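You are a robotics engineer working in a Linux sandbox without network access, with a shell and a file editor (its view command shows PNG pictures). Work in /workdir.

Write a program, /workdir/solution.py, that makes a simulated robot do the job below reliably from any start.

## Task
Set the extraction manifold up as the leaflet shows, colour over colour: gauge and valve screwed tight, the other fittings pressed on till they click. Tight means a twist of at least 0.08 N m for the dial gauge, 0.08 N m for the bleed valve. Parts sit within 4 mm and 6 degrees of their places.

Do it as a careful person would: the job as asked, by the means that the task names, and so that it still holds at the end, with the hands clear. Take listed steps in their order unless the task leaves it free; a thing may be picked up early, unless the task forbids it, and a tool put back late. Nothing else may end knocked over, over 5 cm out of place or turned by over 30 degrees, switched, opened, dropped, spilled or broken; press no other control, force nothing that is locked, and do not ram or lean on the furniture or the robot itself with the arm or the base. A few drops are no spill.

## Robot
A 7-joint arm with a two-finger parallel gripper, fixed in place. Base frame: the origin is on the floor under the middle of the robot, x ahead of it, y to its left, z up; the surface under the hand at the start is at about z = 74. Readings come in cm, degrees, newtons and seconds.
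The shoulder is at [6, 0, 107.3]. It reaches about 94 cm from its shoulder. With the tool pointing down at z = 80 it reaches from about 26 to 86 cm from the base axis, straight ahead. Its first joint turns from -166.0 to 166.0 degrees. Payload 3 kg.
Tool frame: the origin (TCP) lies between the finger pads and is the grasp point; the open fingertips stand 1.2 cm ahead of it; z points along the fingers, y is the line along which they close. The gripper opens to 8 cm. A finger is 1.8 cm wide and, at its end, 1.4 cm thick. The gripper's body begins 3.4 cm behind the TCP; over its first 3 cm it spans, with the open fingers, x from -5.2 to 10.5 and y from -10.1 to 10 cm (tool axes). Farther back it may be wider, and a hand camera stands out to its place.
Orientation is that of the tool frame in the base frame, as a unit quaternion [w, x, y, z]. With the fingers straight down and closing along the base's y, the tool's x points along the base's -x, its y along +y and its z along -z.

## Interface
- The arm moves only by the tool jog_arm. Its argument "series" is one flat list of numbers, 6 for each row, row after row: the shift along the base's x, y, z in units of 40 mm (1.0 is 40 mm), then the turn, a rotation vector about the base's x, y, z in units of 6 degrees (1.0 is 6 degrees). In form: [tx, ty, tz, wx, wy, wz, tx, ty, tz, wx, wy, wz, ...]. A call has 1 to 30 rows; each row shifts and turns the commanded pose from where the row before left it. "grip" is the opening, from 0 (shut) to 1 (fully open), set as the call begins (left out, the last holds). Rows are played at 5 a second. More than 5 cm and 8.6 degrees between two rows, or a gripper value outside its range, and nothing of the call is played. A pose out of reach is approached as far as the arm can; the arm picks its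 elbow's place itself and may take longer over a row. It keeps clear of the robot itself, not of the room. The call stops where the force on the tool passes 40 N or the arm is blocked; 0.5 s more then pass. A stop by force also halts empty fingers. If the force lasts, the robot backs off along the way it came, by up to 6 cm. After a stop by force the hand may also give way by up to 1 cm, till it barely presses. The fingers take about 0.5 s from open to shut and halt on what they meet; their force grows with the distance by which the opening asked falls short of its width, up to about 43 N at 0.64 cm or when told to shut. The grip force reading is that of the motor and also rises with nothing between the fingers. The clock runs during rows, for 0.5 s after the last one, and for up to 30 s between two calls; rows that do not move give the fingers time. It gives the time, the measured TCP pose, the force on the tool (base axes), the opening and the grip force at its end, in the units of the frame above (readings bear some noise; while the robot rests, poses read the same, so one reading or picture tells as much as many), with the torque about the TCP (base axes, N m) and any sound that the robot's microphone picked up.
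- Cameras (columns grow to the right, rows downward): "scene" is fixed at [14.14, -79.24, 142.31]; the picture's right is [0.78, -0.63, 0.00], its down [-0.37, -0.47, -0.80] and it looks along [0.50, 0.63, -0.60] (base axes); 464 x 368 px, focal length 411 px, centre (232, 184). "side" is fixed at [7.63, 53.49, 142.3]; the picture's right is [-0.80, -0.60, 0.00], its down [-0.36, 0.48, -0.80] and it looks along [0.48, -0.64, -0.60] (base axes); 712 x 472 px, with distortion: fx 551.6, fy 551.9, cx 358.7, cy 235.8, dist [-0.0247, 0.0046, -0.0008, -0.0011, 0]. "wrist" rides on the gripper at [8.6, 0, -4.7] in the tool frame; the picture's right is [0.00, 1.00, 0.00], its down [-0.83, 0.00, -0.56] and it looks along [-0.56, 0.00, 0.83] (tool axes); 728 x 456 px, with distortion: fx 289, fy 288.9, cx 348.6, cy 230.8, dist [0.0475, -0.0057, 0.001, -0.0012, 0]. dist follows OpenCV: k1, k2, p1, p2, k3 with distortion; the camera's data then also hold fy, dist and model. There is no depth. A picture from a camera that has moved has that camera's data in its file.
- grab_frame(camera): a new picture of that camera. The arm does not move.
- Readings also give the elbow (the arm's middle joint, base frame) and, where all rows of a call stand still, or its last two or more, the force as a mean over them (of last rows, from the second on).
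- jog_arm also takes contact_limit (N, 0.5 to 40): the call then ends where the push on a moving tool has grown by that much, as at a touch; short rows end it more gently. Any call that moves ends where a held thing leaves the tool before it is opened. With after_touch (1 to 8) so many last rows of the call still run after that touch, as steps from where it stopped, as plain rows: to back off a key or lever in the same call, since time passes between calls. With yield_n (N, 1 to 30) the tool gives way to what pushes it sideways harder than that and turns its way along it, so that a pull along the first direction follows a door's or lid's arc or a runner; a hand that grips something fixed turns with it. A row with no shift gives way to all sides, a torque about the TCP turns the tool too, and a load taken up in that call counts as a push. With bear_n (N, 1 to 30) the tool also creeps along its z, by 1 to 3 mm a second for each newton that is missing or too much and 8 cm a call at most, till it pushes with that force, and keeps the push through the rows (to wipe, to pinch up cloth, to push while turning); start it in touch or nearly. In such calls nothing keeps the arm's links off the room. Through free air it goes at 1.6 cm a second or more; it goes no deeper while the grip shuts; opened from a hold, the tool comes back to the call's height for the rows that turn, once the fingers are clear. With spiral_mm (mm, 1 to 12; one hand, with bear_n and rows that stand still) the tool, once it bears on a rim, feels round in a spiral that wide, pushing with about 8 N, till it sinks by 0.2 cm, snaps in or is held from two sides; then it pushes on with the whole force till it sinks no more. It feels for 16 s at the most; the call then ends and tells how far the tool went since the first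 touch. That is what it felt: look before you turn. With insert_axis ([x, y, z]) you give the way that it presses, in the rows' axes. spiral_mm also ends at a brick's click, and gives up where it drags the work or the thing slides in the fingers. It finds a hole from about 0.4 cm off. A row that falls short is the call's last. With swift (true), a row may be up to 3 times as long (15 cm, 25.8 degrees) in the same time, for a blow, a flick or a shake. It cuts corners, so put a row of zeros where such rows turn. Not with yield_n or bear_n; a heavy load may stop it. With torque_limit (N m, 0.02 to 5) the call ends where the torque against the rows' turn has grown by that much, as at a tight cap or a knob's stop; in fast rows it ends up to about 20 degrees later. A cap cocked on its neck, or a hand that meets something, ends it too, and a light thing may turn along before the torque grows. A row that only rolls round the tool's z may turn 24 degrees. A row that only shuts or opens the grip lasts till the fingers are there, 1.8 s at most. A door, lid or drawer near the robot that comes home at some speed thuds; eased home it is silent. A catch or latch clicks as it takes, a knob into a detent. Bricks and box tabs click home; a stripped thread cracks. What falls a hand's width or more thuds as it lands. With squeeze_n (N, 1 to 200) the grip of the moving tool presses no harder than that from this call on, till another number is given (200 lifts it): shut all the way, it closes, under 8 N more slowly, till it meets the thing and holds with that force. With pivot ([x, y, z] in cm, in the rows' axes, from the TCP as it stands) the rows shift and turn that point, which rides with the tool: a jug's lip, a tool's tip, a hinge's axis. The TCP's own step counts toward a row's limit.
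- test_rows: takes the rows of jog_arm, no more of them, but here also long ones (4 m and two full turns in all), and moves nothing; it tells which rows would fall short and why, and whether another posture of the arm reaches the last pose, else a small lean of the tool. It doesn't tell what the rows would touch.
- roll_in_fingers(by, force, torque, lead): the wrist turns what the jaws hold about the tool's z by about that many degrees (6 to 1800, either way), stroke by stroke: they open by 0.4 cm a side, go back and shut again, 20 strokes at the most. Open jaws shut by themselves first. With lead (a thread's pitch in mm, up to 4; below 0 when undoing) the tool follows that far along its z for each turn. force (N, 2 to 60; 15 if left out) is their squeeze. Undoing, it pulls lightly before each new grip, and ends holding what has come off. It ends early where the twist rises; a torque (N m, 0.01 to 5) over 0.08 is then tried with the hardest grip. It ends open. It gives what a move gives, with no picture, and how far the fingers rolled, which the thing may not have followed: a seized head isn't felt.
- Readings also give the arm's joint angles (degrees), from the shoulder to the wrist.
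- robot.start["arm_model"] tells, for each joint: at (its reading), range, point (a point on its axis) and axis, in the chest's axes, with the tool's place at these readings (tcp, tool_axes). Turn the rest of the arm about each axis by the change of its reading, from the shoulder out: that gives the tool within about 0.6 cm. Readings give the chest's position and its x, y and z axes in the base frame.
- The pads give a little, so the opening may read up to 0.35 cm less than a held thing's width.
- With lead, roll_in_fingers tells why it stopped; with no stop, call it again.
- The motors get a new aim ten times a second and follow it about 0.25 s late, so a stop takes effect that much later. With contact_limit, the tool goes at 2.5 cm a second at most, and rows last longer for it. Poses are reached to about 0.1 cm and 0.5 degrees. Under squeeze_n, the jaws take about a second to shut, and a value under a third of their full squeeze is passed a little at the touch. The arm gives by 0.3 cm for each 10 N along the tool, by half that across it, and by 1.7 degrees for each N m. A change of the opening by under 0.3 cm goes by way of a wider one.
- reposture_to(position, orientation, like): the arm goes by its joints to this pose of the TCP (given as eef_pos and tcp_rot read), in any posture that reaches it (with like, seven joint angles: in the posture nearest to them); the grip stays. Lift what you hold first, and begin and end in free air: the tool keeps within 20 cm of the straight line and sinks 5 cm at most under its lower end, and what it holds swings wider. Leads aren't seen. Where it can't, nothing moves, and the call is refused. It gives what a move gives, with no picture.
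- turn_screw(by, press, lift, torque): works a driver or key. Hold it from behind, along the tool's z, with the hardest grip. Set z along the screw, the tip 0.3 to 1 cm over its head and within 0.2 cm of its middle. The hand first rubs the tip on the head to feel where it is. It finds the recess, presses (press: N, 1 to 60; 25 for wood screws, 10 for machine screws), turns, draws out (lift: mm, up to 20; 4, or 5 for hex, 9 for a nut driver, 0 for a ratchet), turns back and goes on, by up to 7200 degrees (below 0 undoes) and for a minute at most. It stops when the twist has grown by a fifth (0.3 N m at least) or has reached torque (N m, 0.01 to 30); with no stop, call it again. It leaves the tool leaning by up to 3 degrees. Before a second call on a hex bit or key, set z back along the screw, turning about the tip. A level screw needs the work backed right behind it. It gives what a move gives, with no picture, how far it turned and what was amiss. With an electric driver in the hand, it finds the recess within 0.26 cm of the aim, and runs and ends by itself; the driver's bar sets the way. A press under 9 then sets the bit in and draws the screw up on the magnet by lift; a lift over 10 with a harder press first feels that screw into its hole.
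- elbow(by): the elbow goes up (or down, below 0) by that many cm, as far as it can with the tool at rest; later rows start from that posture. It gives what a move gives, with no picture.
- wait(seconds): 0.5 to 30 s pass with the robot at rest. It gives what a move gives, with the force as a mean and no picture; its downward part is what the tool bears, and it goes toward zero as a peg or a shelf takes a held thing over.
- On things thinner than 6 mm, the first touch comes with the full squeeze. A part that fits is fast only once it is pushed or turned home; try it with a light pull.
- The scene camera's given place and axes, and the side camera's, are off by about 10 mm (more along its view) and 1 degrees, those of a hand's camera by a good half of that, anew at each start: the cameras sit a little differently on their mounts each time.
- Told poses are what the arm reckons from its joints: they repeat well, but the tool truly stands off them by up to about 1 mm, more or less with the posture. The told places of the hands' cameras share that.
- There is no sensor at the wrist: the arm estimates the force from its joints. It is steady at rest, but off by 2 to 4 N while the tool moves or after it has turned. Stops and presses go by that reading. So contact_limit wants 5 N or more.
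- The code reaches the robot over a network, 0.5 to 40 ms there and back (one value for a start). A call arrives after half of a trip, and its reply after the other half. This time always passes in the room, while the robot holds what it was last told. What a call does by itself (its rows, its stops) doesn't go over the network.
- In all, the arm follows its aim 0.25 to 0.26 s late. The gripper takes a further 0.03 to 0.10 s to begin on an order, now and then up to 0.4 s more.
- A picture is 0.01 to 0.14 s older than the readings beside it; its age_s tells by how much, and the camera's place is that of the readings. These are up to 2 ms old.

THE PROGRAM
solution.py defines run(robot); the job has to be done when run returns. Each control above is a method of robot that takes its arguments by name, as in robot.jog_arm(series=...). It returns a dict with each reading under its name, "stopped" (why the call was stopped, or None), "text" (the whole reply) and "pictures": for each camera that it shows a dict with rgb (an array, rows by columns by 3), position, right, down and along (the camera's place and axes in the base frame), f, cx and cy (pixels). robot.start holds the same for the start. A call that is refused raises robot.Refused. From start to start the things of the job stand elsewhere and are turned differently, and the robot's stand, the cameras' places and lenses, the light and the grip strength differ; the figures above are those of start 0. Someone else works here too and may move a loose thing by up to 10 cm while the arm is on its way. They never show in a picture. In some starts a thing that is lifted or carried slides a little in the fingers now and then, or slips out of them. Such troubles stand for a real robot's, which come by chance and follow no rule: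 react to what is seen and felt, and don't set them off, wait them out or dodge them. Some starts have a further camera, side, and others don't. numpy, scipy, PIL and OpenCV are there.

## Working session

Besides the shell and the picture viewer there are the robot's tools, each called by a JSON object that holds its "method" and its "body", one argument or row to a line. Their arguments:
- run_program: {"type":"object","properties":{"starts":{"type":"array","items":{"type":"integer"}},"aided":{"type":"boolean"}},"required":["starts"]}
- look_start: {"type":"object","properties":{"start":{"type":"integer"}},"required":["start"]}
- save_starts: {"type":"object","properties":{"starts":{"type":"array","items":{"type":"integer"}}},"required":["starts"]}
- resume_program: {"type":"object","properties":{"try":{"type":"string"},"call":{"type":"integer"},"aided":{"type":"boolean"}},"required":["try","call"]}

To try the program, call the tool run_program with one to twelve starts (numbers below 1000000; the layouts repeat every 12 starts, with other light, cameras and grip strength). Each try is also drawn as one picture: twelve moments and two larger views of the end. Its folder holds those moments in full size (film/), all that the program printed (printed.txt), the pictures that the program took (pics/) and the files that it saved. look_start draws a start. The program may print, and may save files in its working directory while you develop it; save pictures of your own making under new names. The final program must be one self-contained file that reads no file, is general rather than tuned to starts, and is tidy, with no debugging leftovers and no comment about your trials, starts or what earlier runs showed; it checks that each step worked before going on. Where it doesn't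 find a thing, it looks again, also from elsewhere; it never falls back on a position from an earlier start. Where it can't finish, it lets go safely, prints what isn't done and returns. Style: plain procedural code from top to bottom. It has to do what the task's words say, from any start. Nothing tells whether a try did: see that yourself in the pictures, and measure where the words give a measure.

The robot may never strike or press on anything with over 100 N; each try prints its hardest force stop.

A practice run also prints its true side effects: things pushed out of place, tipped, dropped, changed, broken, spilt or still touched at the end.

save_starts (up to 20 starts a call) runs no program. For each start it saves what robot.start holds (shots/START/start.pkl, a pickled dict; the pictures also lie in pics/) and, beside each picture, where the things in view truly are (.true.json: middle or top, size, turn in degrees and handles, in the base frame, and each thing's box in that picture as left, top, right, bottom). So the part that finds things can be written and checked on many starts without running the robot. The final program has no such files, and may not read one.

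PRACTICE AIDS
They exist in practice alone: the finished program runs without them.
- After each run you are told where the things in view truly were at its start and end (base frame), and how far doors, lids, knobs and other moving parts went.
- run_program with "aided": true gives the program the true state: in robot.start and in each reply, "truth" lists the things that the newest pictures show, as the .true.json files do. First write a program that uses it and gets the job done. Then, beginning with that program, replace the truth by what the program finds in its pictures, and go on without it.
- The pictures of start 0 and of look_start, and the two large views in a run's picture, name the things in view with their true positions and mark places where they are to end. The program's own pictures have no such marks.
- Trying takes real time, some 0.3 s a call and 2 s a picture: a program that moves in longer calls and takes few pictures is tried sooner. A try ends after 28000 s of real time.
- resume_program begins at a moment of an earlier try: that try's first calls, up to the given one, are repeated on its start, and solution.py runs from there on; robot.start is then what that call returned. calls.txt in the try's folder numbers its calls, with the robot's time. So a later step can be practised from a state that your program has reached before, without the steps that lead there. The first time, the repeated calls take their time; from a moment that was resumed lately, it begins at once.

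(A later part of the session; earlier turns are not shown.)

```bash
cd /workdir && cat src/h_job.py; cat dev/log.py dev/goon.py dev/show.sh dev/mk.sh
```

```text
# ---------------------------------------------------------------- the steps of the leaflet

def add(name, solids, base=None, slot=(0, 0, 0)):
    thing = make_thing(name, solids, None, IN_SLOT if base else ON_BENCH)
    thing.base, thing.slot = base, pose(slot)
    world.things.append(thing)
    return thing


def make_step(part, way, holder, seat, depth, point, width, opening, yaws, ends=None, release=None, squeeze=200):
    """seat: the part's place in its holder's frame; depth: how far it goes in on the way there.
    point, width: where the fingers hold it and how thick it is there; opening, release: theirs before and after.
    yaws: the ways that the hand may be turned on the part; ends, for a round part: those on the holder."""
    return Record(part=part, way=way, holder=holder, seat=pose(seat), depth=depth, point=point, width=width,
                  opening=opening, yaws=yaws, ends=ends, release=release or opening, squeeze=squeeze,
                  big=part.base is None)


def leaflet_steps():
    """Lists the things on the bench, and what is to be done with them in the leaflet's order."""
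    lid, rack, gasket, tank = add("lid", LID), add("rack", RACK), add("gasket", GASKET), add("tank", TANK)
    tray, stand, leaflet = add("tray", TRAY), add("stand", STAND), add("leaflet", LEAFLET)
    leaflet.lean = pose(rot=turn("x", -LEAFLET_LEAN))
    leaflet.slack = slack_about(leaflet.lean, (1, 1, 0.2, 1, 0.2, 4))
    any_way, outward = (0, 90, -90, 45, -45), (0, 20, -20, 40, -40)

    steps = [make_step(rack, lower, tank, (0, 0, 1.0), 10.4, (0, 1.35, 8.9), 0.99, 3.4, (90, -90), release=2.4)]
    for colour, x in zip(("red", "green", "blue", "yellow"), (-6.6, -2.2, 2.2, 6.6)):
        part = add(f"{colour} tube", tube(colour), stand, (x, 2.4, 0.6))
        steps.append(make_step(part, drop_in, rack, (ROW_X[colour], ROW_Y, 0.35), 4.3, (0, 0, 8.2), 1.56, 2.8,
                               outward, (0,), release=1.9, squeeze=20))
    steps.append(make_step(gasket, hook_on, tank, (0, 0, 10.8), 0.6, (2.5, -5.0, 1.8), 1.21, 3.4, (90,), release=2.4))
    steps.append(make_step(lid, lower, gasket, (0, 0, -1.6), 2.65, (-1.1, 1.0, 5.95), 0.99, 3.0, (90, -90), release=2.4))
    steps.append(make_step(add("gauge", GAUGE, tray, (-7.8, 2.7, 1.2)), screw, lid, (-7.2, 2.8, 3.8), 0.8,
                           (0, 0, 3.1), 4.05, 5.5, any_way, outward, squeeze=30))
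    steps.append(make_step(add("valve", VALVE, tray, (0, 2.7, 1.2)), screw, lid, (3.4, 2.8, 3.8), 0.8,
                           (0, 0, 3.6), 2.31, 3.6, any_way, outward, squeeze=30))
    steps.append(make_step(add("nipple", NIPPLE, tray, (4.4, 2.7, 1.2)), press, lid, (8.4, 2.8, 3.9), 0.7,
                           (0, 0, 3.1), 1.34, 2.8, any_way, any_way, release=2.2))
    for name, y, x in (("left stopper", -2.7, -8.0), ("right stopper", 2.7, 8.0)):
        steps.append(make_step(add(name, STOPPER, tray, (8.8, y, 1.3)), press, lid, (x, ROW_Y, 3.9), 0.7,
                               (0, 0, 2.15), 1.12, 2.8, any_way, any_way, release=1.9))
    for colour, x in zip(COLOURS, (-8.8, -4.4, 0, 4.4)):
        part = add(f"{colour} stopcock", stopcock(colour), tray, (x, -2.7, 1.3))
        steps.append(make_step(part, press, lid, (ROW_X[colour], ROW_Y, 3.9), 0.7, (0, 0, 3.0), 1.14, 2.8, (0,),
                               release=1.8))
    for colour, x in zip(COLOURS, (-6.6, -2.2, 2.2, 6.6)):
        part = add(f"{colour} cartridge", cartridge(colour), stand, (x, -2.4, 0.6))
        steps.append(make_step(part, press, lid, (ROW_X[colour], ROW_Y, 7.0), 0.7, (0, 0, 5.6), 1.45, 3.3, outward,
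                               (90, -90), release=3.0))
    return steps


# ---------------------------------------------------------------- picking a part up

HOVER = 4.5
IN_HAND = (0.3, 0.05, 0.2, 0.5, 4, 3)


def upright(thing, point):
    """The thing's pose, set upright about one of its points."""
    return flat_pose(*apply(thing.pose, point), yaw_of(thing.pose)) @ pose(np.negative(point))


def seat_of(step, spin=0):
    return upright(step.holder, step.seat[:3, 3]) @ step.seat @ flat_pose(0, 0, 0, spin)


def best_spin(step, grasp):
    """The turn of the part in its seat that leaves the hand enough room, or else the most, and that room."""
    yaw = np.degrees(np.arctan2(-grasp[1, 1], -grasp[0, 1]))
    spins = [end - yaw for end in step.ends] if step.ends else [0]
    rooms = [min(0.3, room_at(seat_of(step, spin) @ grasp, step.release, step.part)) for spin in spins]
    return spins[int(np.argmax(rooms - 0.02 * np.arange(len(rooms))))], max(rooms)


def best_grasp(step):
    """The plainest grasp that leaves enough room at both ends of the way, or else the one that leaves most."""
    where, options = upright(step.part, step.point), []
    for lean in (0,) if step.way is screw else (0, 7, 14, 21):
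        for rank, yaw in enumerate(step.yaws):
            grasp = hand_pose(step.point, yaw, lean)
            room = min(0.3, room_at(where @ grasp, step.opening, step.part)) + best_spin(step, grasp)[1]
            options.append((room - 0.01 * lean - 0.02 * rank, grasp))
    return max(options, key=lambda option: option[0])[1]


def still_there(part, view):
    """Finds the part anew. Tells whether it is still where it was."""
    before = part.pose
    if part.base is None:
        return stays(part, view)
    sort_by_colour(part.base, view, part.base.pose)
    seen(part.base, view)
    if seen(part, view):
        return close(before, part.pose, 0.8, 10)
    if stays(part.base, view):
        raise Trouble(f"the {part.name} is not in its place on the {part.base.name}")
    return False


def pick(step):
    part = step.part
    for _ in range(4):
        grasp = best_grasp(step)
        if (still_there(part, look_down_from(upright(part, step.point) @ grasp, grip=step.opening / 8))
                and still_there(part, look_from(raised(upright(part, step.point) @ grasp, HOVER)))):
            break
    else:
        raise Trouble(f"the {part.name} does not stay in one place")
    target = upright(part, step.point) @ grasp
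    travel(raised(target, HOVER - 1))
    if move(target, pace=1, contact_limit=8) or not close(arm.pose, target, 0.35, 2):
        raise Trouble(f"the fingers did not get round the {part.name}")
    set_fingers(0, step.squeeze)
    if abs(arm.opening - step.width) > 0.25:
        found = arm.opening
        set_fingers(step.opening)
        raise Trouble(f"the fingers closed to {found} cm, which is not the {part.name}")
    arm.held, arm.width, arm.hold, part.base = part, arm.opening, inverse(grasp), None
    move(raised(target, 3), pace=1.5)
    check_hold(step, look())
    move(raised(target, 8), pace=2.5)


def check_hold(step, view):
    """Measures how the part sits in the fingers. On a small part, slight changes are the picture's own error."""
    part = arm.held
    where, support = fitted(part, view, part.pose, slack_about(arm.hold, IN_HAND))
    if support > BORNE_OUT and (step.big or not close(part.pose, where, 0.25, 3)):
        part.pose, arm.hold = where, inverse(tool_of(view)) @ where


# ---------------------------------------------------------------- bringing it to its place

def sharpness(thing, tool, view):
    """How well a picture from this tool pose would tell the thing's place, in the worst direction."""
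    view = Record(**{**vars(view), "told": tool @ TOLD_MOUNT})
    load = make_thing("load", arm.held.solids, tool @ arm.hold)
    edges = visible_edges(view, thing, others(arm.held) + [load])
    if len(edges.points) < 10:
        return 0
    slopes = edge_errors(edges)[1][:, [0, 1, 5]] * (1, 1, 6)
    return np.linalg.eigvalsh(slopes.T @ slopes)[0]


def clear_sight(thing, above, view):
    """A tool pose near above from which the load does not hide the thing."""
    shifts = [thing.pose[:3, :3] @ (x, y, z) for x in (0, 8) for y in range(-24, 13, 4) for z in (0, 6, 12)]
    tools = [pose(shift) @ above for shift in shifts]
    tools = [tool for tool in tools if np.hypot(*tool[:2, 3]) > 34 and overreach(tool) < 0]
    return max(tools, key=lambda tool: sharpness(thing, tool, view), default=above)


def bring(step):
    """Holds the part just above its seat, and returns the seat as a close picture shows it."""
    part = step.part
    landmark = next((rider for rider in riders(step.holder) if rider.name == "rack"), step.holder)
    view = look()
    for _ in range(4):
        spin = best_spin(step, inverse(arm.hold))[0]
        above = aloft(seat_of(step, spin) @ inverse(arm.hold))
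        if not stays(landmark, look_from(clear_sight(landmark, above, view) if step.big else above)):
            continue
        view = look_from(raised(seat_of(step, spin) @ inverse(arm.hold), step.depth + 1.2))
        check_hold(step, view)
        if step.big:
            seen(step.holder, view, (0.1, 0.1, 0.03, 0.1, 0.1, 0.4))
            return seat_of(step, spin)
        if stays(landmark, view):
            return seat_of(step, spin)
    raise Trouble(f"the {step.holder.name} does not stay in one place")


def sink(step, seat, force, beyond):
    """Lowers the part toward its seat till it meets something. Returns how far above the seat it is then."""
    target = seat @ inverse(arm.hold)
    travel(raised(target, step.depth + 0.4))
    move(raised(target, -beyond), pace=0.4 if step.depth > 2 else 0.2, contact_limit=force)
    return arm.held.pose[2, 3] - seat[2, 3]


def feel_in(step, seat, force, beyond):
    """Lowers the part into the opening. Where it meets the rim, it tries beside that point, chiefly in the
    direction in which a part can slide between the fingers. Returns how far above the seat it ends."""
    axes = turn("z", yaw_of(seat @ inverse(arm.hold)))
    pitch = 0.18 if step.big else 0.25
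    for shift in ((0, 0), (1, 0), (-1, 0), (0, 0.8), (0, -0.8), (2, 0), (-2, 0)):
        height = sink(step, pose(axes @ (*shift, 0) * pitch) @ seat, force, beyond)
        if height < min(step.depth - 0.25, 0.8):
            return height
    raise Trouble(f"the {step.part.name} does not go into its place")


def let_go(step):
    part, arm.held = arm.held, None
    set_fingers(step.release)
    part.base = step.holder
    move(raised(arm.aim, HOVER), pace=1.5)


def lower(step, seat):
    feel_in(step, seat, 15, 0.25)
    let_go(step)


def hook_on(step, seat):
    """The gasket's lip has only 1 mm to spare round the tank, so it is hooked over one corner first,
    drawn up against the two walls there, and then laid flat."""
    corner = (10.6, -5.35, 0)
    tipped = pose(corner, turn("y", 1.5) @ turn("x", 3)) @ pose(np.negative(corner))
    over, hooked, drawn, flat = (seat @ pose((out, -out, z)) @ tip @ inverse(arm.hold) for out, z, tip in (
        (0.4, 1.2, tipped), (0.4, 0.15, tipped), (-0.25, 0.15, tipped), (-0.25, 0.25, np.eye(4))))
    travel(over)
    for target in hooked, drawn, flat:
        move(target, pace=0.2, contact_limit=12)
    middle = arm.held.pose @ pose((0.12, -0.12, 0)) @ inverse(arm.hold)
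    move(middle, raised(middle, -0.4), pace=0.1, contact_limit=8)
    if arm.held.pose[2, 3] - seat[2, 3] > 0.4:
        raise Trouble("the gasket does not go over the rim")
    let_go(step)


def drop_in(step, seat):
    """The fingers have no room between the tubes, so the last few mm are left to the tube's weight."""
    feel_in(step, seat, 13, -0.45)
    let_go(step)


def press(step, seat):
    height = feel_in(step, seat, 14, 0.5)
    if "snap" not in arm.told:
        raise Trouble(f"the {step.part.name} did not click, {height:.2f} cm above its seat")
    move(raised(arm.pose, 0.03))
    let_go(step)


def screw(step, seat):
    feel_in(step, seat, 8, 0.0)
    part, arm.held = arm.held, None
    part.base, part.pose = step.holder, seat
    for _ in range(3):
        note(arm.robot.roll_in_fingers(by=1800, force=15, torque=0.12, lead=1.0))
        arm.aim = arm.pose
        if "rose to the torque" in arm.told:
            break
    else:
        raise Trouble(f"the {part.name} does not get tight")
    move(raised(arm.aim, HOVER), pace=1.5)


def check_seated(step, seat):
    part = step.part
    part.pose = seat
    view = look_from(raised(seat @ hand_pose(step.point), 10)) if step.big else look()
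    slack = (0.3, 0.3, 0.3, 2, 2, 2) if step.big else (0.05, 0.05, 0.4, 1, 1, 3)
    if not seen(part, view, slack) and not (step.way is drop_in and colour_share(part, view, seat) > 0.6):
        raise Trouble(f"the {part.name} is not to be seen in its place")
    if not close(seat, part.pose, 0.45, 5):
        raise Trouble(f"the {part.name} is off its place")


def mount(step):
    for _ in range(3):
        try:
            if arm.held is None:
                pick(step)
            seat = bring(step)
            step.way(step, seat)
            check_seated(step, seat)
            return
        except Trouble as trouble:
            print(f"Once more: {trouble}.")
            if step.part.base is step.holder:
                return
    raise Trouble(f"the {step.part.name} could not be put in its place")


def run(robot):
    arm.robot = robot
    note(robot.start)
    arm.aim = arm.pose
    steps = leaflet_steps()
    try:
        survey(world.things[0])
        while steps:
            mount(steps[0])
            steps.pop(0)
    except Trouble as trouble:
        print(f"Stopped: {trouble}. Not done: {', '.join(step.part.name for step in steps)}.")
    move(within_reach(aloft(arm.aim)))


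# ---- development logging
import time as _time, re as _re
np.set_printoptions(precision=2,suppress=True,linewidth=220)
_LOG=open('log.txt','w'); _S=Record(n=0,t=0,truth={},last={})
def L(*a): print(f'[{_S.n}|{_S.t:.0f}]',*a,file=_LOG,flush=True)
_NAMES={'manifold tank':'tank','collection rack':'rack','tank gasket':'gasket','manifold lid':'lid','dial gauge':'gauge','bleed valve':'valve','hose nipple':'nipple','port stopper':'stopper'}
class _Proxy:
    Refused=Exception
    def __init__(s,r): s.r=r; s.start=r.start; s.Refused=r.Refused
    def __getattr__(s,k):
        f=getattr(s.r,k)
        def g(**kw):
            r=f(**kw); _S.n+=1; _S.t=r.get('time',_S.t)
            tx=r.get('text','')
            heard=_re.findall(r'heard[^\n]*',tx)
            if r.get('stopped') or heard or k=='roll_in_fingers' or 'spiral_mm' in kw: L('  ',k,r.get('stopped'),heard,'F',r.get('contact_force'),'w',r.get('grip_width'),_re.findall(r'fingers rolled[^\n]*',tx))
            if 'spiral_mm' in kw or (arm.held and abs(r.get('grip_width',arm.width)-arm.width)>0.08): L('TEXT',tx.replace('\n',' | '))
            if 'truth' in r and k=='grab_frame':
                _S.truth={}
                for t in r['truth']:
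                    n=_NAMES.get(t['name'],t['name'].replace(' banded','')); _S.truth.setdefault(n,[]).append(t)
                    if n!='stopper':
                        o=_S.last.get(n)
                        if o and not (arm.held and arm.held.name==n) and np.linalg.norm(np.subtract(o['centre'],t['centre']))>0.6: L('   TRUTH',n,o['centre'],o['yaw'],'->',t['centre'],t['yaw'],t['tilt'])
                        _S.last[n]=t
            return r
        return g
def _err(thing,where):
    ts=_S.truth.get(thing.name if 'stopper' not in thing.name else 'stopper')
    if not ts: return ''
    t=min(ts,key=lambda t:np.linalg.norm(np.subtract(t['centre'],where[:3,3])))
    c=apply(where,(0,-0.6 if 'stopcock' in thing.name else 0,t['size'][2]/2))
    return f"err {(c-t['centre'])@where[:3,:3]} yaw {wrap(yaw_of(where)-t['yaw']):.1f} tilt {tilt_of(where):.1f}/{t['tilt']}"
_fitted=fitted
def fitted(thing,view,where,*a,**k):
    p,s=_fitted(thing,view,where,*a,**k)
    L(f'   {sys._getframe(2).f_code.co_name[:10]} fit {thing.name} {s:.2f} d',difference(where,p),_err(thing,p)); return p,s
import sys
def _wrap(name):
    f=globals()[name]
    def g(*a,**k):
        what=getattr(getattr(a[0],'part',a[0]),'name','') if a else ''
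        if name in ('mount','search_bench','calibrated'): L(name,what)
        try: r=f(*a,**k)
        except Trouble as e: L(' !',name,what,e); raise
        if name=='best_grasp': L('  grasp heading',round(heading(a[0].part.pose@r)),'lean',round(180-tilt_of(r)),'room',round(room_at(upright(a[0].part,a[0].point)@r,a[0].opening,a[0].part),2),best_spin(a[0],r))
        if name=='sink': L('  sink',round(r,2),'lateral',difference(a[1],arm.held.pose)[:2])
        if name=='pick': L('  picked w',arm.width)
        if name=='calibrated': L('  ',r,difference(np.eye(4),rig.correction),world.level)
        return r
    globals()[name]=g
for _n in ('mount','pick','bring','sink','search_bench','calibrated','best_grasp','check_seated'): _wrap(_n)
_run=run
def run(robot):
    t0=_time.process_time(); _run(_Proxy(robot)); L('end cpu',_time.process_time()-t0)
import pickle as _pk
_STATES=open('states.pkl','wb')
_look=look
def look():
    v=_look()
    _pk.dump((_S.n,dict(things={t.name:(t.pose,t.slot,t.base.name if t.base else None) for t in world.things},held=arm.held.name if arm.held else None,hold=arm.hold,corr=rig.correction,gain=rig.gain,opening=arm.opening,level=world.level,truth=_S.truth)),_STATES); _STATES.flush()
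    return v
_mount=mount
def mount(step):
    try: _mount(step)
    except Trouble as e:
        print('SKIP',step.part.name)
        if step.big: raise
        if arm.held: arm.held=None; set_fingers(4)
        step.part.pose=pose((0,300,0)); step.part.base=None
_sb=search_bench
def search_bench(thing):
    if thing.name not in ('lid','rack','gasket','tank','tray','stand'): raise Trouble('lost')
    return _sb(thing)
#!/bin/bash
# usage: show.sh run  -> compact log
grep -v -e 'fit stand' -e 'survey fit' -e ' g fit lid' -e 'search_ben fit' /workdir/runs/$1/log.txt | sed -e 's/jog_arm stopped in row [0-9]*: the force on the tool changed.*tool got/touch/' -e 's/np.float64//g' -e 's/  */ /g' | cut -c1-${2:-150}
#!/bin/bash
cd /workdir; cat src/*.py "$@" > solution.py
```

View /workdir/start0/pics/000_side.png

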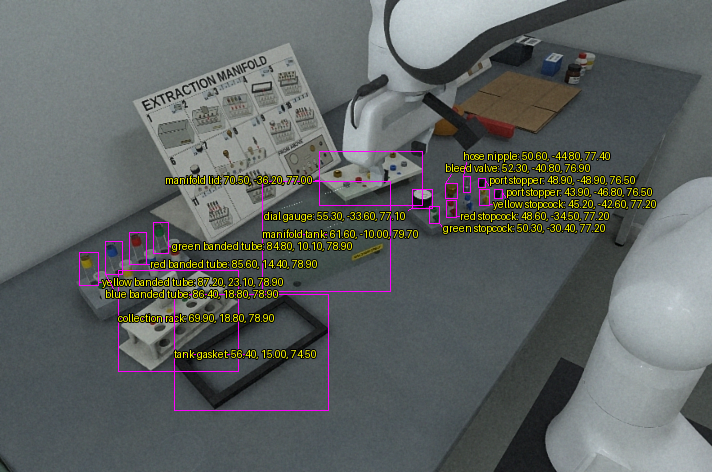

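```bash
cd /workdir && cat dev/lib.py dev/resume.py dev/embed.py dev/x.py dev/t10.py; ls runs | tail -20; ls runs/019_start1 runs/019_start1/film; ls *.png dev/*.png 2>/dev/null | head -50
```

```text
import glob, pickle, json, sys
_src=''.join(open(f).read() for f in sorted(glob.glob('/workdir/src/*.py')))
exec(compile(_src,'solution','exec'),globals())
np.set_printoptions(precision=3,suppress=True,linewidth=220)
def overlay(view,groups,k=2,crop=True,pad=15):
    im=np.clip(view.image[...,::-1]*1.15,0,255).astype(np.uint8)
    im=cv2.resize(im,None,fx=k,fy=k,interpolation=cv2.INTER_CUBIC); allp=[]
    for e in groups:
        if e.view is not view: continue
        px=project(view,apply(inverse(camera_of(view))@e.thing.pose,e.points)); err=edge_errors(e)[0]; allp.append(px)
        for p,r,t in zip(px,err,e.trust):
            c=(255,0,255) if t==0 else (0,255,0) if abs(r)<0.6 else (0,255,255) if abs(r)<1.2 else (0,0,255)
            cv2.circle(im,tuple(np.round(((p+.5)*k-.5)*16).astype(int)),16,c,-1,cv2.LINE_AA,4)
    if crop and allp:
        a=np.vstack(allp); x0,y0=np.maximum((a.min(0)-pad)*k,0).astype(int); x1,y1=((a.max(0)+pad)*k).astype(int); im=im[y0:y1,x0:x1]
    return np.ascontiguousarray(im[::-1,::-1])
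def sheet(ims,fn,width=1500,labels=None):
    rows=[[]]; w=0
    for i,im in enumerate(ims):
        im=np.ascontiguousarray(im[:,:width])
        if labels: cv2.putText(im,str(labels[i]),(4,16),0,0.5,(0,255,255),1)
        if w+im.shape[1]>width: rows.append([]); w=0
        rows[-1].append(im); w+=im.shape[1]
    out=[]
    for r in rows:
        h=max(i.shape[0] for i in r); c=np.zeros((h,width,3),np.uint8); x=0
        for i in r: c[:i.shape[0],x:x+i.shape[1]]=i; x+=i.shape[1]
        out.append(c)
    cv2.imwrite(fn,np.vstack(out))
def refine_dims(groups,name_filter=None):
    """least-squares change of each solid's dims, for each model"""
    acc={}
    for e in groups:
        err,by,_=edge_errors(e); g=by[:,:3]; key=e.thing.name.split(':')[0]
        for i in np.unique(e.owners):
            m=e.owners==i; s=e.thing.solids[i]; P=e.points[m]; G=g[m]
            a=(P[:,0]-s[1])/s[5]; b=(P[:,1]-s[2])/s[6]; t=(P[:,2]-s[3])/(s[4]-s[3])
            if s[0]==1: J=np.c_[G[:,0],G[:,1],G[:,2]*(1-t),G[:,2]*t,(G[:,0]*a+G[:,1]*b)/2,0*a]
            else: J=np.c_[G[:,0],G[:,1],G[:,2]*(1-t),G[:,2]*t,G[:,0]*a/2,G[:,1]*b/2]
            acc.setdefault((key,i),[s,[],[],[]]); A=acc[(key,i)]; A[1].append(J); A[2].append(err[m]); A[3].append(e.trust[m])
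    for (key,i),(s,J,r,t) in acc.items():
        if name_filter and key not in name_filter: continue
        J=np.vstack(J); r=np.concatenate(r); t=np.concatenate(t); x=np.zeros(6)
        for it in range(10):
            w=t/(1+((r+J@x)/0.7)**2)**2; x=-np.linalg.solve(J.T@(J*w[:,None])+np.eye(6)*10,J.T@(w*r))
        cur=np.r_[s[1:5],2*s[5],2*s[6]]
        print(f'{key:10s}{i:3d} {PAINTS[int(s[7])]:7s} n={len(r):4d} ok={(t>0).mean():.2f}',(cur+x).round(2),' d',x.round(2),' rms',np.sqrt((w*(r+J@x)**2).sum()/(w.sum()+1e-9)).round(2))
def load_pic(fn):
    d=json.load(open(fn+'.json')); d['rgb']=cv2.imread(fn+'.png')[...,::-1]; return d
def states(run):
    out={}; f=open(f'runs/{run}/states.pkl','rb')
    try:
        while 1: n,s=pickle.load(f); out[n]=s
    except EOFError: return out
def restore(run,n,S=None):
    S=S or states(run); s=S[n]; fn=sorted(glob.glob(f'runs/{run}/pics/*_wrist.png'),key=lambda f:int(f.split('/')[-1].split('_')[0]))[1+list(S).index(n)][:-4]; world.things=[]; steps=leaflet_steps(); T={t.name:t for t in world.things}
    for k,(p,sl,b) in s['things'].items(): T[k].pose,T[k].slot,T[k].base=p,sl,T.get(b)
    arm.held=T.get(s['held']); arm.hold=s['hold']; rig.correction=s['corr']; rig.gain=s['gain']; world.level=s['level']
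    return make_view(load_pic(fn),s['opening']),T,s['truth']
def show_fit(thing,view,slack=None,k=3,where=None,**kw):
    trial=make_thing(thing.name,solids_of(thing),thing.pose if where is None else where,thing.slack if slack is None else slack)
    g=fit([trial],[view],others(thing,*contents(thing)),**kw)
    print(thing.name,round(support_of(g[0]),2) if g else None,difference(thing.pose,trial.pose))
    return overlay(view,g,k)


def resume_state(robot):
    """restores the program's world as it was at look n of a run"""
    s=_STATE; n=_N; arm.robot=_Proxy(robot); steps=leaflet_steps(); T={t.name:t for t in world.things}
    for k,(p,sl,b) in s['things'].items(): T[k].pose,T[k].slot,T[k].base=p,sl,T.get(b)
    rig.correction=s['corr']; rig.gain=s['gain']; world.level=s['level']; _S.n=n
    arm.held=T.get(s['held']); arm.hold=s['hold']
    note(arm.robot.wait(seconds=0.5)); arm.aim=arm.pose; arm.width=arm.opening
    return {st.part.name:st for st in steps},T
def tru(name):
    look(); t=_S.truth.get(name,[{}])[0]; return t.get('centre'),t.get('yaw'),t.get('tilt')
def rest_force():
    r=arm.robot.wait(seconds=0.5); return np.array(r['contact_force']),np.array(r['moment'])
import pickle,base64,zlib,sys
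run,n=sys.argv[1],int(sys.argv[2])
f=open(f'/workdir/runs/{run}/states.pkl','rb'); S={}
try:
    while 1: k,s=pickle.load(f); S[k]=s
except EOFError: pass
s=S[n]; s.pop('truth'); open('/workdir/dev/state.py','w').write("\nimport base64,zlib\n_N=%d\n_STATE=_pk.loads(zlib.decompress(base64.b64decode(%r)))\n"%(n,base64.b64encode(zlib.compress(pickle.dumps(s)))))
def run(robot):
    ST,T=resume_state(robot); step=ST['lid']; check_hold(step,look()); seat=seat_of(step)
    def rep(w,t=True):
        F,M=rest_force(); print(w,difference(seat,arm.held.pose),'F',F@seat[:3,:3],'M',M@seat[:3,:3],*((tru('lid'),_S.truth.get('tank',[{}])[0].get('centre')) if t else ()))
    at=lambda x,y,z,yaw=0: seat@flat_pose(x,y,z,yaw)@inverse(arm.hold)
    for z in (3.0,2.4,2.1,1.9,1.7,1.4,1.0,0.5):
        move(at(0,0,z),pace=0.3); rep(z)
    for d in ((1,0),(-1,0),(0,1),(0,-1)):
        for k in (0.15,0.3,0.45): move(at(d[0]*k,d[1]*k,0.5),pace=0.2); rep((d,k),False)
        move(at(0,0,0.5))
    move(at(0,0,-0.2),pace=0.2); rep('down')
import sys,time; sys.path.insert(0,'dev')
from lib import *
def load_pic(fn):
    d=json.load(open(fn+'.json')); d['rgb']=cv2.imread(fn+'.png')[...,::-1]; return d
def truth(s):
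    T={}
    for c in ('scene','side','wrist'):
        try:
            for t in json.load(open(f'shots/{s}/pics/000_{c}.true.json'))['things']: T[t['name']]=t
        except FileNotFoundError: pass
    P=lambda n: flat_pose(*T[n]['centre'][:2],74,T[n]['yaw'])
    return dict(tank=P('manifold tank'),rack=P('collection rack'),gasket=P('tank gasket'),lid=P('manifold lid'),tray=P('bleed valve')@flat_pose(0,-2.7,0),stand=P('red banded tube')@flat_pose(-2.2,-2.4,0))
if __name__=='__main__':
    print(json.load(open('runs/012_start10/pics/002_wrist.json')))
    v=make_view(load_pic('runs/012_start10/pics/002_wrist'),8)
    lid=make_thing('lid',LID,None,ON_BENCH); world.things=[lid]; T=truth(10)
    for sc,w in candidates(lid,v):
        print(round(sc,2),difference(T['lid'],w))
        for sl,re in [(ON_BENCH,(6,4,3,2)),((2,2,2,2,2,4),(10,6,4,3,2))]:
            p,s=fitted(lid,v,w,sl,re); print('   ',difference(T['lid'],p),round(s,2))
    for s in (13,14,15,16,18):
        V,c,l,lp=pickle.load(open(f'runs/012_start{s}/views.pkl','rb')); print(s,difference(np.eye(4),c),l)
012_start14
012_start15
012_start16
012_start18
013_start0
013_start10
014_start0
014_start10
015_start0
015_start10
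016_start0
016_start10
017_start10
018_start0
019_start1
019_start2
019_start3
019_start4
019_start5
019_start6
runs/019_start1:
calls.txt
film
film.png
log.txt
pics
printed.txt
solution.py
states.pkl

runs/019_start1/film:
00_0s.png
01_27s.png
02_59s.png
03_87s.png
04_110s.png
05_139s.png
06_190s.png
07_238s.png
08_361s.png
09_493s.png
10_610s.png
11_733s.png
```

```bash
cd /workdir && dev/show.sh 019_start1 170 | sed -n '/mount nipple/,/mount blue stopcock/p' | head -120
```

```text
[219|468] mount nipple
[219|468] grasp heading 26 lean 0 room 0.99 ((1.2722218725854067e-14), 0.3)
[222|473] still_ther fit tray 0.94 d [-0. -0.06 0.01 -0.02 -0.01 0.01] 
[222|473] still_ther fit nipple 0.19 d [ 0.01 0.02 0. -0.01 0.16 -0. ] err [ 0.02 -0. 0.14] yaw 0.2 tilt 0.2/0
[222|473] stays fit tray 0.94 d [ 0. -0. 0. -0.02 -0. 0. ] 
[222|473] ! pick nipple the nipple is not in its place on the tray
[222|473] grasp heading 26 lean 0 room 0.99 ((1.2722218725854067e-14), 0.3)
[224|476] still_ther fit tray 0.97 d [-0.02 0.02 -0.01 0.01 0. 0.01] 
[224|476] still_ther fit nipple 0.27 d [-0.01 0.01 0. -0. 0.2 -0. ] err [-0. 0. 0.13] yaw 0.3 tilt 0.3/0
[224|476] stays fit tray 0.97 d [-0. 0. -0. 0.01 0. -0. ] 
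[224|476] ! pick nipple the nipple is not in its place on the tray
[224|476] grasp heading 26 lean 0 room 0.99 ((1.2722218725854067e-14), 0.3)
[226|479] still_ther fit tray 0.94 d [-0.01 0. -0.01 -0.03 -0.01 -0.05] 
[226|479] still_ther fit nipple 0.19 d [ 0. 0.02 0. -0.02 0.15 -0. ] err [-0. 0.01 0.12] yaw 0.2 tilt 0.2/0
[226|479] stays fit tray 0.94 d [-0. -0. 0. -0.02 -0.01 -0. ] 
[226|479] ! pick nipple the nipple is not in its place on the tray
[226|479] ! mount nipple the nipple could not be put in its place
[226|479] mount left stopper
[226|479] grasp heading 122 lean 0 room 0.25 ((-90.0), (0.25057189954492687))
[228|485] still_ther fit tray 0.73 d [ 0.11 0.05 -0.06 0. -0.06 -0.04] 
[228|485] still_ther fit left stopper 0.93 d [-0. 0. 0. 0.02 -0.05 0. ] err [0.08 0.11 0.08] yaw 0.2 tilt 0.1/0
[230|487] still_ther fit tray 0.84 d [-0.07 -0. 0.04 0.06 -0.05 0.04] 
[230|487] still_ther fit left stopper 0.95 d [-0.01 0. 0. 0.23 0.38 -0. ] err [0.01 0.11 0.12] yaw 0.2 tilt 0.3/0
[235|493] pick fit left stopper 0.46 d [-0.02 0.01 0.04 0.05 0.8 -0. ] err [-0.1 0.09 0.17] yaw 0.5 tilt 0.9/0
[236|495] picked w 1.15
[239|499] stays fit lid 0.93 d [-0. 0.02 -0.09 0.05 0.01 0.26] err [0.06 0.08 0.05] yaw 0.3 tilt 0.5/0
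[241|500] bring fit left stopper 0.87 d [-0.06 0. -0.01 0. 1.5 0. ] err [-0.15 -0.01 0.09] yaw 26.4 tilt 1.4/0
[241|500] stays fit lid 0.90 d [ 0.03 0.01 0. 0.13 -0.13 -0.08] err [0.08 0.09 0.05] yaw 0.2 tilt 0.3/0
[243|504] touch ['heard: snap'] F [-2.2, -0.2, 1.4] w 1.13 []
[243|504] sink 0.02 lateral [-0.05 -0.03]
[247|508] check_seat fit left stopper 0.93 d [-0. -0.02 -0.01 0.21 0.06 0. ] err [-0.11 -0.01 0.04] yaw 26.2 tilt 0.2/0
[247|508] mount right stopper
[247|508] grasp heading 29 lean 0 room 0.25 ((1.2722218725854067e-14), (0.2502269581460941))
[249|513] still_ther fit tray 0.97 d [ 0.02 -0.09 0.01 -0. 0. 0.02] 
[249|513] still_ther fit right stopper 0.93 d [0. 0. 0. 0.02 0.03 0. ] err [0.05 0.04 0.13] yaw 0.2 tilt 0.0/0
[251|515] still_ther fit tray 0.76 d [-0.01 0.05 0.01 -0.01 0.04 -0.04] 
[251|515] still_ther fit right stopper 1.00 d [-0.01 0.02 -0.01 0.47 0.1 0. ] err [0.04 0.09 0.13] yaw 0.2 tilt 0.5/0
[256|521] pick fit right stopper 1.00 d [ 0.01 0.05 0.06 1.42 -0.02 -0. ] err [0.05 0.03 0.14] yaw 0.1 tilt 1.4/0
[257|522] picked w 1.13
[260|526] stays fit lid 0.96 d [-0.01 -0.04 -0. 0.01 0.09 0.13] err [-0.03 0.04 0.05] yaw 0.3 tilt 0.3/0
[262|527] bring fit right stopper 1.00 d [ 0. 0.05 0.05 1.6 -0.03 -0. ] err [-0.03 0.02 0.12] yaw 19.1 tilt 1.8/0
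[262|527] stays fit lid 0.94 d [-0.07 0.04 0.02 0.08 0.12 0.13] err [-0.09 0.08 0.08] yaw 0.5 tilt 0.3/0
[264|530] touch ['heard: snap'] F [-0.8, -1.1, 1.9] w 1.13 []
[264|530] sink 0.04 lateral [ 0. -0.08]
[268|534] check_seat fit right stopper 0.83 d [ 0.02 -0.01 -0.03 0.09 0.28 -0. ] err [0.01 0.01 0.04] yaw 19.5 tilt 0.3/0
[268|534] mount red stopcock
[268|534] grasp heading 21 lean 0 room -0.82 (0, 0.3)
[270|536] still_ther fit tray 0.68 d [-0.02 -0. -0.03 -0.01 0.06 0.06] 
[270|536] still_ther fit red stopcock 1.00 d [-0.01 0.01 -0. 0.06 0.14 0.45] err [-0.02 -0.15 0.11] yaw 0.7 tilt 0.2/0
[272|538] still_ther fit tray 0.70 d [-0. 0.01 -0.02 0.03 0.06 -0.02] 
[272|538] still_ther fit red stopcock 1.00 d [-0.01 0.01 -0. 0.08 0.08 0.21] err [-0.02 -0.13 0.09] yaw 0.9 tilt 0.3/0
[277|544] pick fit red stopcock 0.94 d [ 0.01 -0.01 -0. 0.04 0.03 -0.91] err [ 0.06 -0.1 0.07] yaw 0.0 tilt 0.3/0
[278|546] picked w 1.15
[281|549] stays fit lid 0.96 d [ 0.07 0.04 -0.05 0.01 0.01 -0.07] err [0.1 0.03 0.02] yaw 0.4 tilt 0.2/0
[283|550] bring fit red stopcock 0.82 d [ 0.01 -0.06 0.01 -0.36 -0.04 -0.58] err [ 0.01 -0.19 0.11] yaw -0.2 tilt 0.8/1
[283|550] stays fit lid 0.95 d [-0.04 -0.02 0.01 0.05 -0.1 -0.09] err [0.05 0.01 0.03] yaw 0.3 tilt 0.2/0
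[285|554] touch ['heard: snap'] F [-0.5, -0.4, 2.8] w 1.15 []
[285|554] sink 0.05 lateral [0. 0.01]
[289|557] TRUTH red stopcock [52.4, -6.5, 91.0] -96.0 -> [52.4, -6.4, 89.1] -96.0 0
[289|557] check_seat fit red stopcock 0.85 d [-0.02 0.01 0.05 -0.06 -0.31 -0.6 ] err [-0.01 -0.1 0.09] yaw -0.3 tilt 0.3/0
[289|557] mount yellow stopcock
[289|557] grasp heading 28 lean 0 room 0.71 (0, (0.046011362870275296))
[291|560] still_ther fit tray 0.66 d [-0.01 0.01 0.05 0.01 -0.02 0.04] 
[291|560] still_ther fit yellow stopcock 0.72 d [ 0.01 0.01 0. 0.13 -0.17 1.01] err [ 0.01 -0.07 0.13] yaw 1.3 tilt 0.2/0
[293|562] still_ther fit tray 0.70 d [ 0.03 -0.03 -0.02 -0.01 0. -0.04] 
[293|562] still_ther fit yellow stopcock 0.96 d [-0.03 0.03 -0.01 0.2 0.4 0.07] err [ 0.02 -0.08 0.1 ] yaw 1.3 tilt 0.4/0
[298|567] pick fit yellow stopcock 0.57 d [ 0.02 0.01 0.02 -0.18 0.01 0.55] err [ 0.07 -0.16 0.12] yaw 0.7 tilt 0.4/0
[299|569] picked w 1.15
[302|572] stays fit lid 0.95 d [-0.01 -0.01 -0.01 0.04 0.08 0.01] err [ 0.04 -0.01 0.02] yaw 0.3 tilt 0.2/0
[304|573] bring fit yellow stopcock 0.49 d [ 0. 0.03 0.03 0.25 0.01 -0.67] err [-0.02 -0.08 0.13] yaw -0.3 tilt 0.4/1
[304|573] stays fit lid 0.87 d [-0.01 0.04 0.02 0.04 -0.02 0.01] err [0.03 0.03 0.04] yaw 0.3 tilt 0.1/0
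[306|577] touch ['heard: snap'] F [0.1, 0.1, 1.2] w 1.15 []
[306|577] sink 0.05 lateral [ 0.01 -0.02]
[310|580] TRUTH yellow stopcock [52.0, -9.6, 90.9] -96.0 -> [52.2, -9.5, 89.1] -96.0 0
[310|580] check_seat fit yellow stopcock 0.65 d [-0.03 -0. 0.08 0.1 -0.55 -1.05] err [ 0.05 -0.2 0.13] yaw -0.7 tilt 0.6/0
[310|580] mount green stopcock
[310|580] grasp heading 17 lean 0 room -1.21 (0, (0.0689504129796169))
[312|582] still_ther fit tray 0.64 d [-0.03 0.02 -0.02 0. 0.01 0.07] 
[312|582] still_ther fit green stopcock 0.78 d [ 0. 0.01 0. 0. -0.08 0.82] err [-0.05 -0.13 0.11] yaw 1.1 tilt 0.0/0
[313|584] jog_arm stopped in row 6: the force on the tool passed its limit at 40 N (the readings are from after the stop); the commanded pose is now the measured one [] F
[313|584] ! pick green stopcock the arm was stopped in row 6: the force on the tool passed its limit at 40 N (the readings are from after the stop); the commanded pose is
[313|584] grasp heading 18 lean 0 room -1.21 (0, (0.0689504129796169))
[315|586] still_ther fit tray 0.64 d [ 0.01 -0.02 -0.01 -0.01 0. -0.02] 
[315|586] still_ther fit green stopcock 0.88 d [-0.01 0. 0. 0.06 0.18 0.17] err [-0.04 -0.15 0.09] yaw 1.3 tilt 0.2/0
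[316|588] jog_arm stopped in row 6: the force on the tool passed its limit at 40 N (the readings are from after the stop); the commanded pose is now the measured one [] F
[316|588] ! pick green stopcock the arm was stopped in row 6: the force on the tool passed its limit at 40 N (the readings are from after the stop); the commanded pose is
[316|588] grasp heading 18 lean 0 room -1.22 (0, (0.0689504129796169))
[318|590] still_ther fit tray 0.64 d [ 0.01 0.03 -0.02 -0. 0.02 -0.01] 
[318|590] still_ther fit green stopcock 0.94 d [-0. -0. 0. 0.01 0.09 0.18] err [-0.03 -0.12 0.08] yaw 1.4 tilt 0.3/0
[319|592] jog_arm stopped in row 6: the force on the tool passed its limit at 40 N (the readings are from after the stop); the commanded pose is now the measured one [] F
[319|592] ! pick green stopcock the arm was stopped in row 6: the force on the tool passed its limit at 40 N (the readings are from after the stop); the commanded pose is
[319|592] ! mount green stopcock the green stopcock could not be put in its place
[319|592] mount blue stopcock
```

View /workdir/runs/019_start1/film.png

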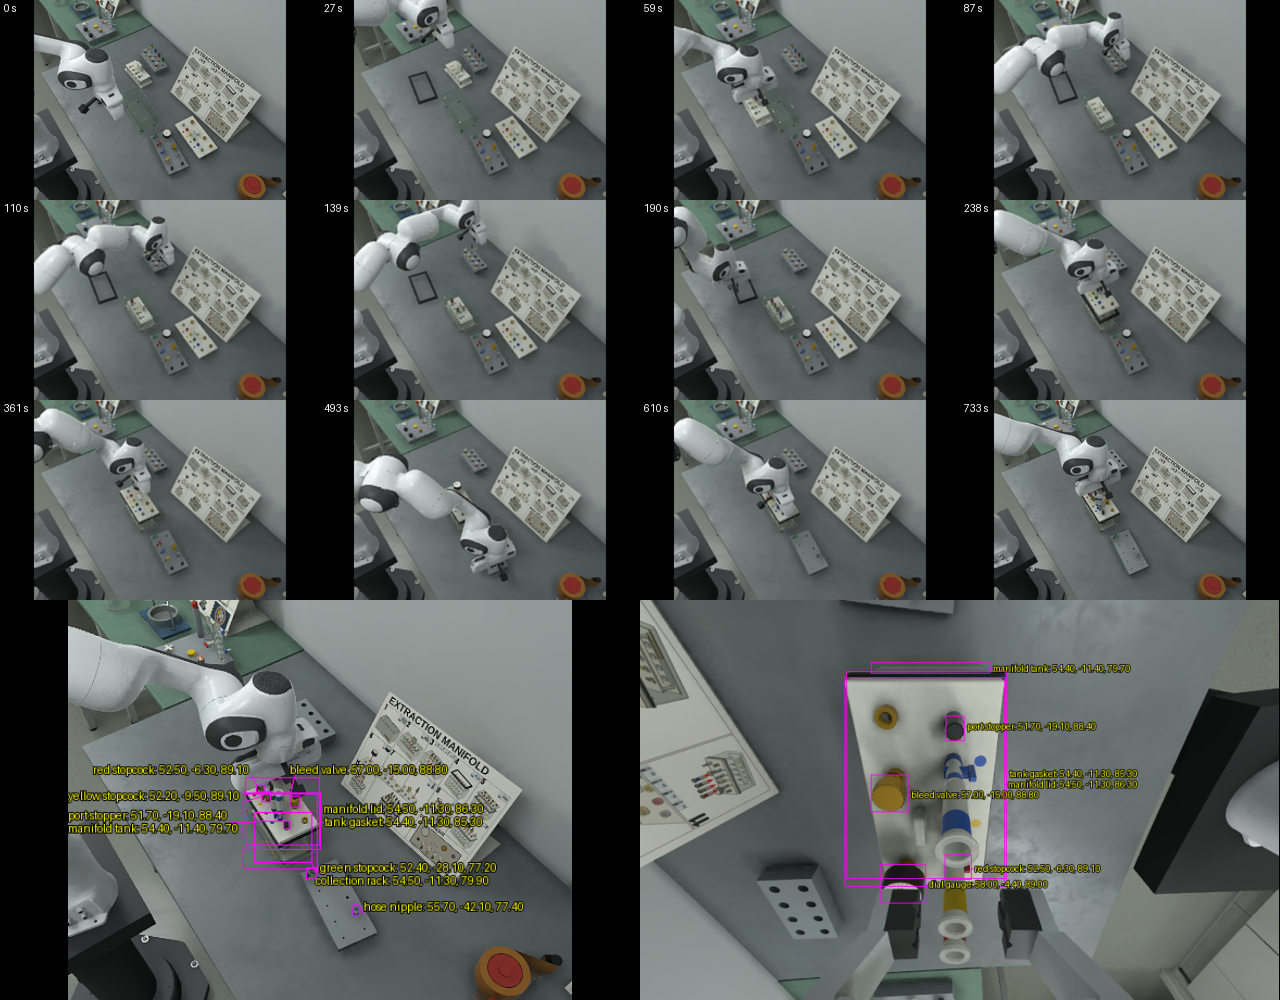

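```bash
cd /workdir && for r in runs/01[3-9]*; do echo == $r; grep -h -i -e 'left the tool' -e 'slipped' -e thud $r/log.txt $r/printed.txt 2>/dev/null | cut -c1-260 | head -6; done; echo; for r in runs/019*; do echo == $r; grep TRUTH $r/log.txt | cut -c1-140 | grep -v -e stopcock -e tube ; done
```

```text
== runs/013_start0
== runs/013_start10
== runs/014_start0
== runs/014_start10
== runs/015_start0
[30|51]  ! pick rack the rack slipped out of the fingers
Once more: the rack slipped out of the fingers.
== runs/015_start10
== runs/016_start0
[247|318]    jog_arm stopped in row 7: the held thing left the tool; the commanded pose is now the measured one ['heard: thud'] F [-0.2, 0.6, 2.1] w 0.0 []
[247|318] TEXT time: 317.7 | eef_pos: [57.57, -27.7, 94.94] | tcp_rot: [0.004, 0.189, 0.982, -0.001] | contact_force: [-0.2, 0.6, 2.1] | moment: [-0.01, -0.21, -0.18] | grip_width: 0.0 | grasp_force: 0.1 | joint angles: [-16.4, 14.9, -12.3, 118.6, 4.4, 46.5, -
[247|318]  ! bring gauge the gauge slipped out of the fingers
Once more: the gauge slipped out of the fingers.
== runs/016_start10
== runs/017_start10
== runs/018_start0
== runs/019_start1
== runs/019_start2
== runs/019_start3
[223|409]    roll_in_fingers the grip shut on nothing ['heard: thud'] F [0.8, 0.9, 0.1] w 0.0 ['fingers rolled: 140.0']
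== runs/019_start4
== runs/019_start5
== runs/019_start6

== runs/019_start1
[44|75]    TRUTH rack [54.5, -11.4, 91.5] -95.0 -> [54.5, -11.4, 79.9] -95.0 0
[154|218]    TRUTH gasket [54.4, -11.4, 87.1] -95.0 -> [54.4, -11.3, 85.3] -95.0 0
[177|249]    TRUTH lid [54.4, -11.4, 90.1] -96.0 -> [54.4, -11.4, 86.3] -96.0 0
[198|363]    TRUTH gauge [57.9, -4.6, 90.9] 174.0 -> [57.9, -4.6, 89.0] -180.0 0
[219|468]    TRUTH valve [56.7, -15.1, 90.8] -96.0 -> [56.8, -15.1, 88.8] -88.0 0
== runs/019_start2
[44|76]    TRUTH rack [59.6, -11.0, 91.5] -74.0 -> [59.6, -11.0, 79.9] -74.0 0
[150|206]    TRUTH gasket [59.5, -11.0, 87.1] -74.0 -> [59.5, -11.0, 85.3] -74.0 0
== runs/019_start3
[45|77]    TRUTH rack [59.7, -10.1, 91.5] -94.0 -> [59.8, -10.1, 79.9] -94.0 0
[152|212]    TRUTH gasket [59.6, -10.1, 87.1] -94.0 -> [59.7, -10.2, 85.3] -94.0 0
[184|255]    TRUTH lid [59.9, -10.1, 90.0] -94.0 -> [59.7, -10.3, 86.3] -94.0 0
[205|367]    TRUTH gauge [62.9, -3.2, 91.0] 176.0 -> [63.0, -3.3, 89.0] -176.0 0
[228|418]    TRUTH valve [62.0, -13.9, 90.8] -94.0 -> [81.2, -27.5, 75.0] -6.0 67
== runs/019_start4
[44|79]    TRUTH rack [56.8, -9.5, 91.4] -70.0 -> [56.8, -9.5, 79.9] -70.0 0
[152|215]    TRUTH gasket [56.8, -9.5, 87.1] -70.0 -> [56.8, -9.4, 85.3] -70.0 0
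[174|246]    TRUTH lid [56.9, -9.3, 90.0] -70.0 -> [56.8, -9.4, 86.3] -70.0 0
[197|368]    TRUTH gauge [57.1, -1.7, 91.0] -161.0 -> [56.9, -1.8, 89.0] 47.0 0
[218|475]    TRUTH valve [60.4, -11.8, 90.8] -70.0 -> [60.5, -11.8, 88.8] -64.0 0
== runs/019_start5
[45|74]    TRUTH rack [58.1, -11.5, 91.6] -109.0 -> [58.2, -11.5, 79.9] -109.0 0
[144|207]    TRUTH gasket [58.1, -11.6, 87.2] -109.0 -> [58.2, -11.5, 85.3] -109.0 0
[167|239]    TRUTH lid [58.3, -11.5, 89.8] -109.0 -> [58.2, -11.5, 86.3] -109.0 0
[188|348]    TRUTH gauge [63.2, -5.7, 91.0] 160.0 -> [63.2, -5.7, 89.0] 167.0 0
[209|453]    TRUTH valve [59.5, -15.6, 90.8] -109.0 -> [59.6, -15.7, 88.8] -102.0 0
== runs/019_start6
[42|70]    TRUTH rack [56.8, -11.1, 91.5] -62.0 -> [56.8, -11.1, 79.9] -62.0 0
[148|203]    TRUTH gasket [56.8, -11.1, 87.2] -62.0 -> [56.7, -11.1, 85.3] -62.0 0
[171|233]    TRUTH lid [56.8, -11.2, 90.2] -62.0 -> [56.8, -11.1, 86.3] -62.0 0
[192|345]    TRUTH gauge [55.9, -3.4, 90.9] -152.0 -> [55.7, -3.6, 89.0] -148.0 0
[213|448]    TRUTH valve [60.6, -13.0, 90.8] -62.0 -> [60.8, -12.9, 88.8] -56.0 0
```

```bash
cd /workdir && dev/show.sh 018_start0 330 | grep -n -B8 -A10 -e 'slipped' | cut -c1-420 | head -90; tail -5 runs/018_start0/calls.txt | cut -c1-300
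```

```text
253 305.9 s wait
254 306.9 s jog_arm
255 308.4 s jog_arm
256 309.4 s wait
257 309.4 s grab_frame
```

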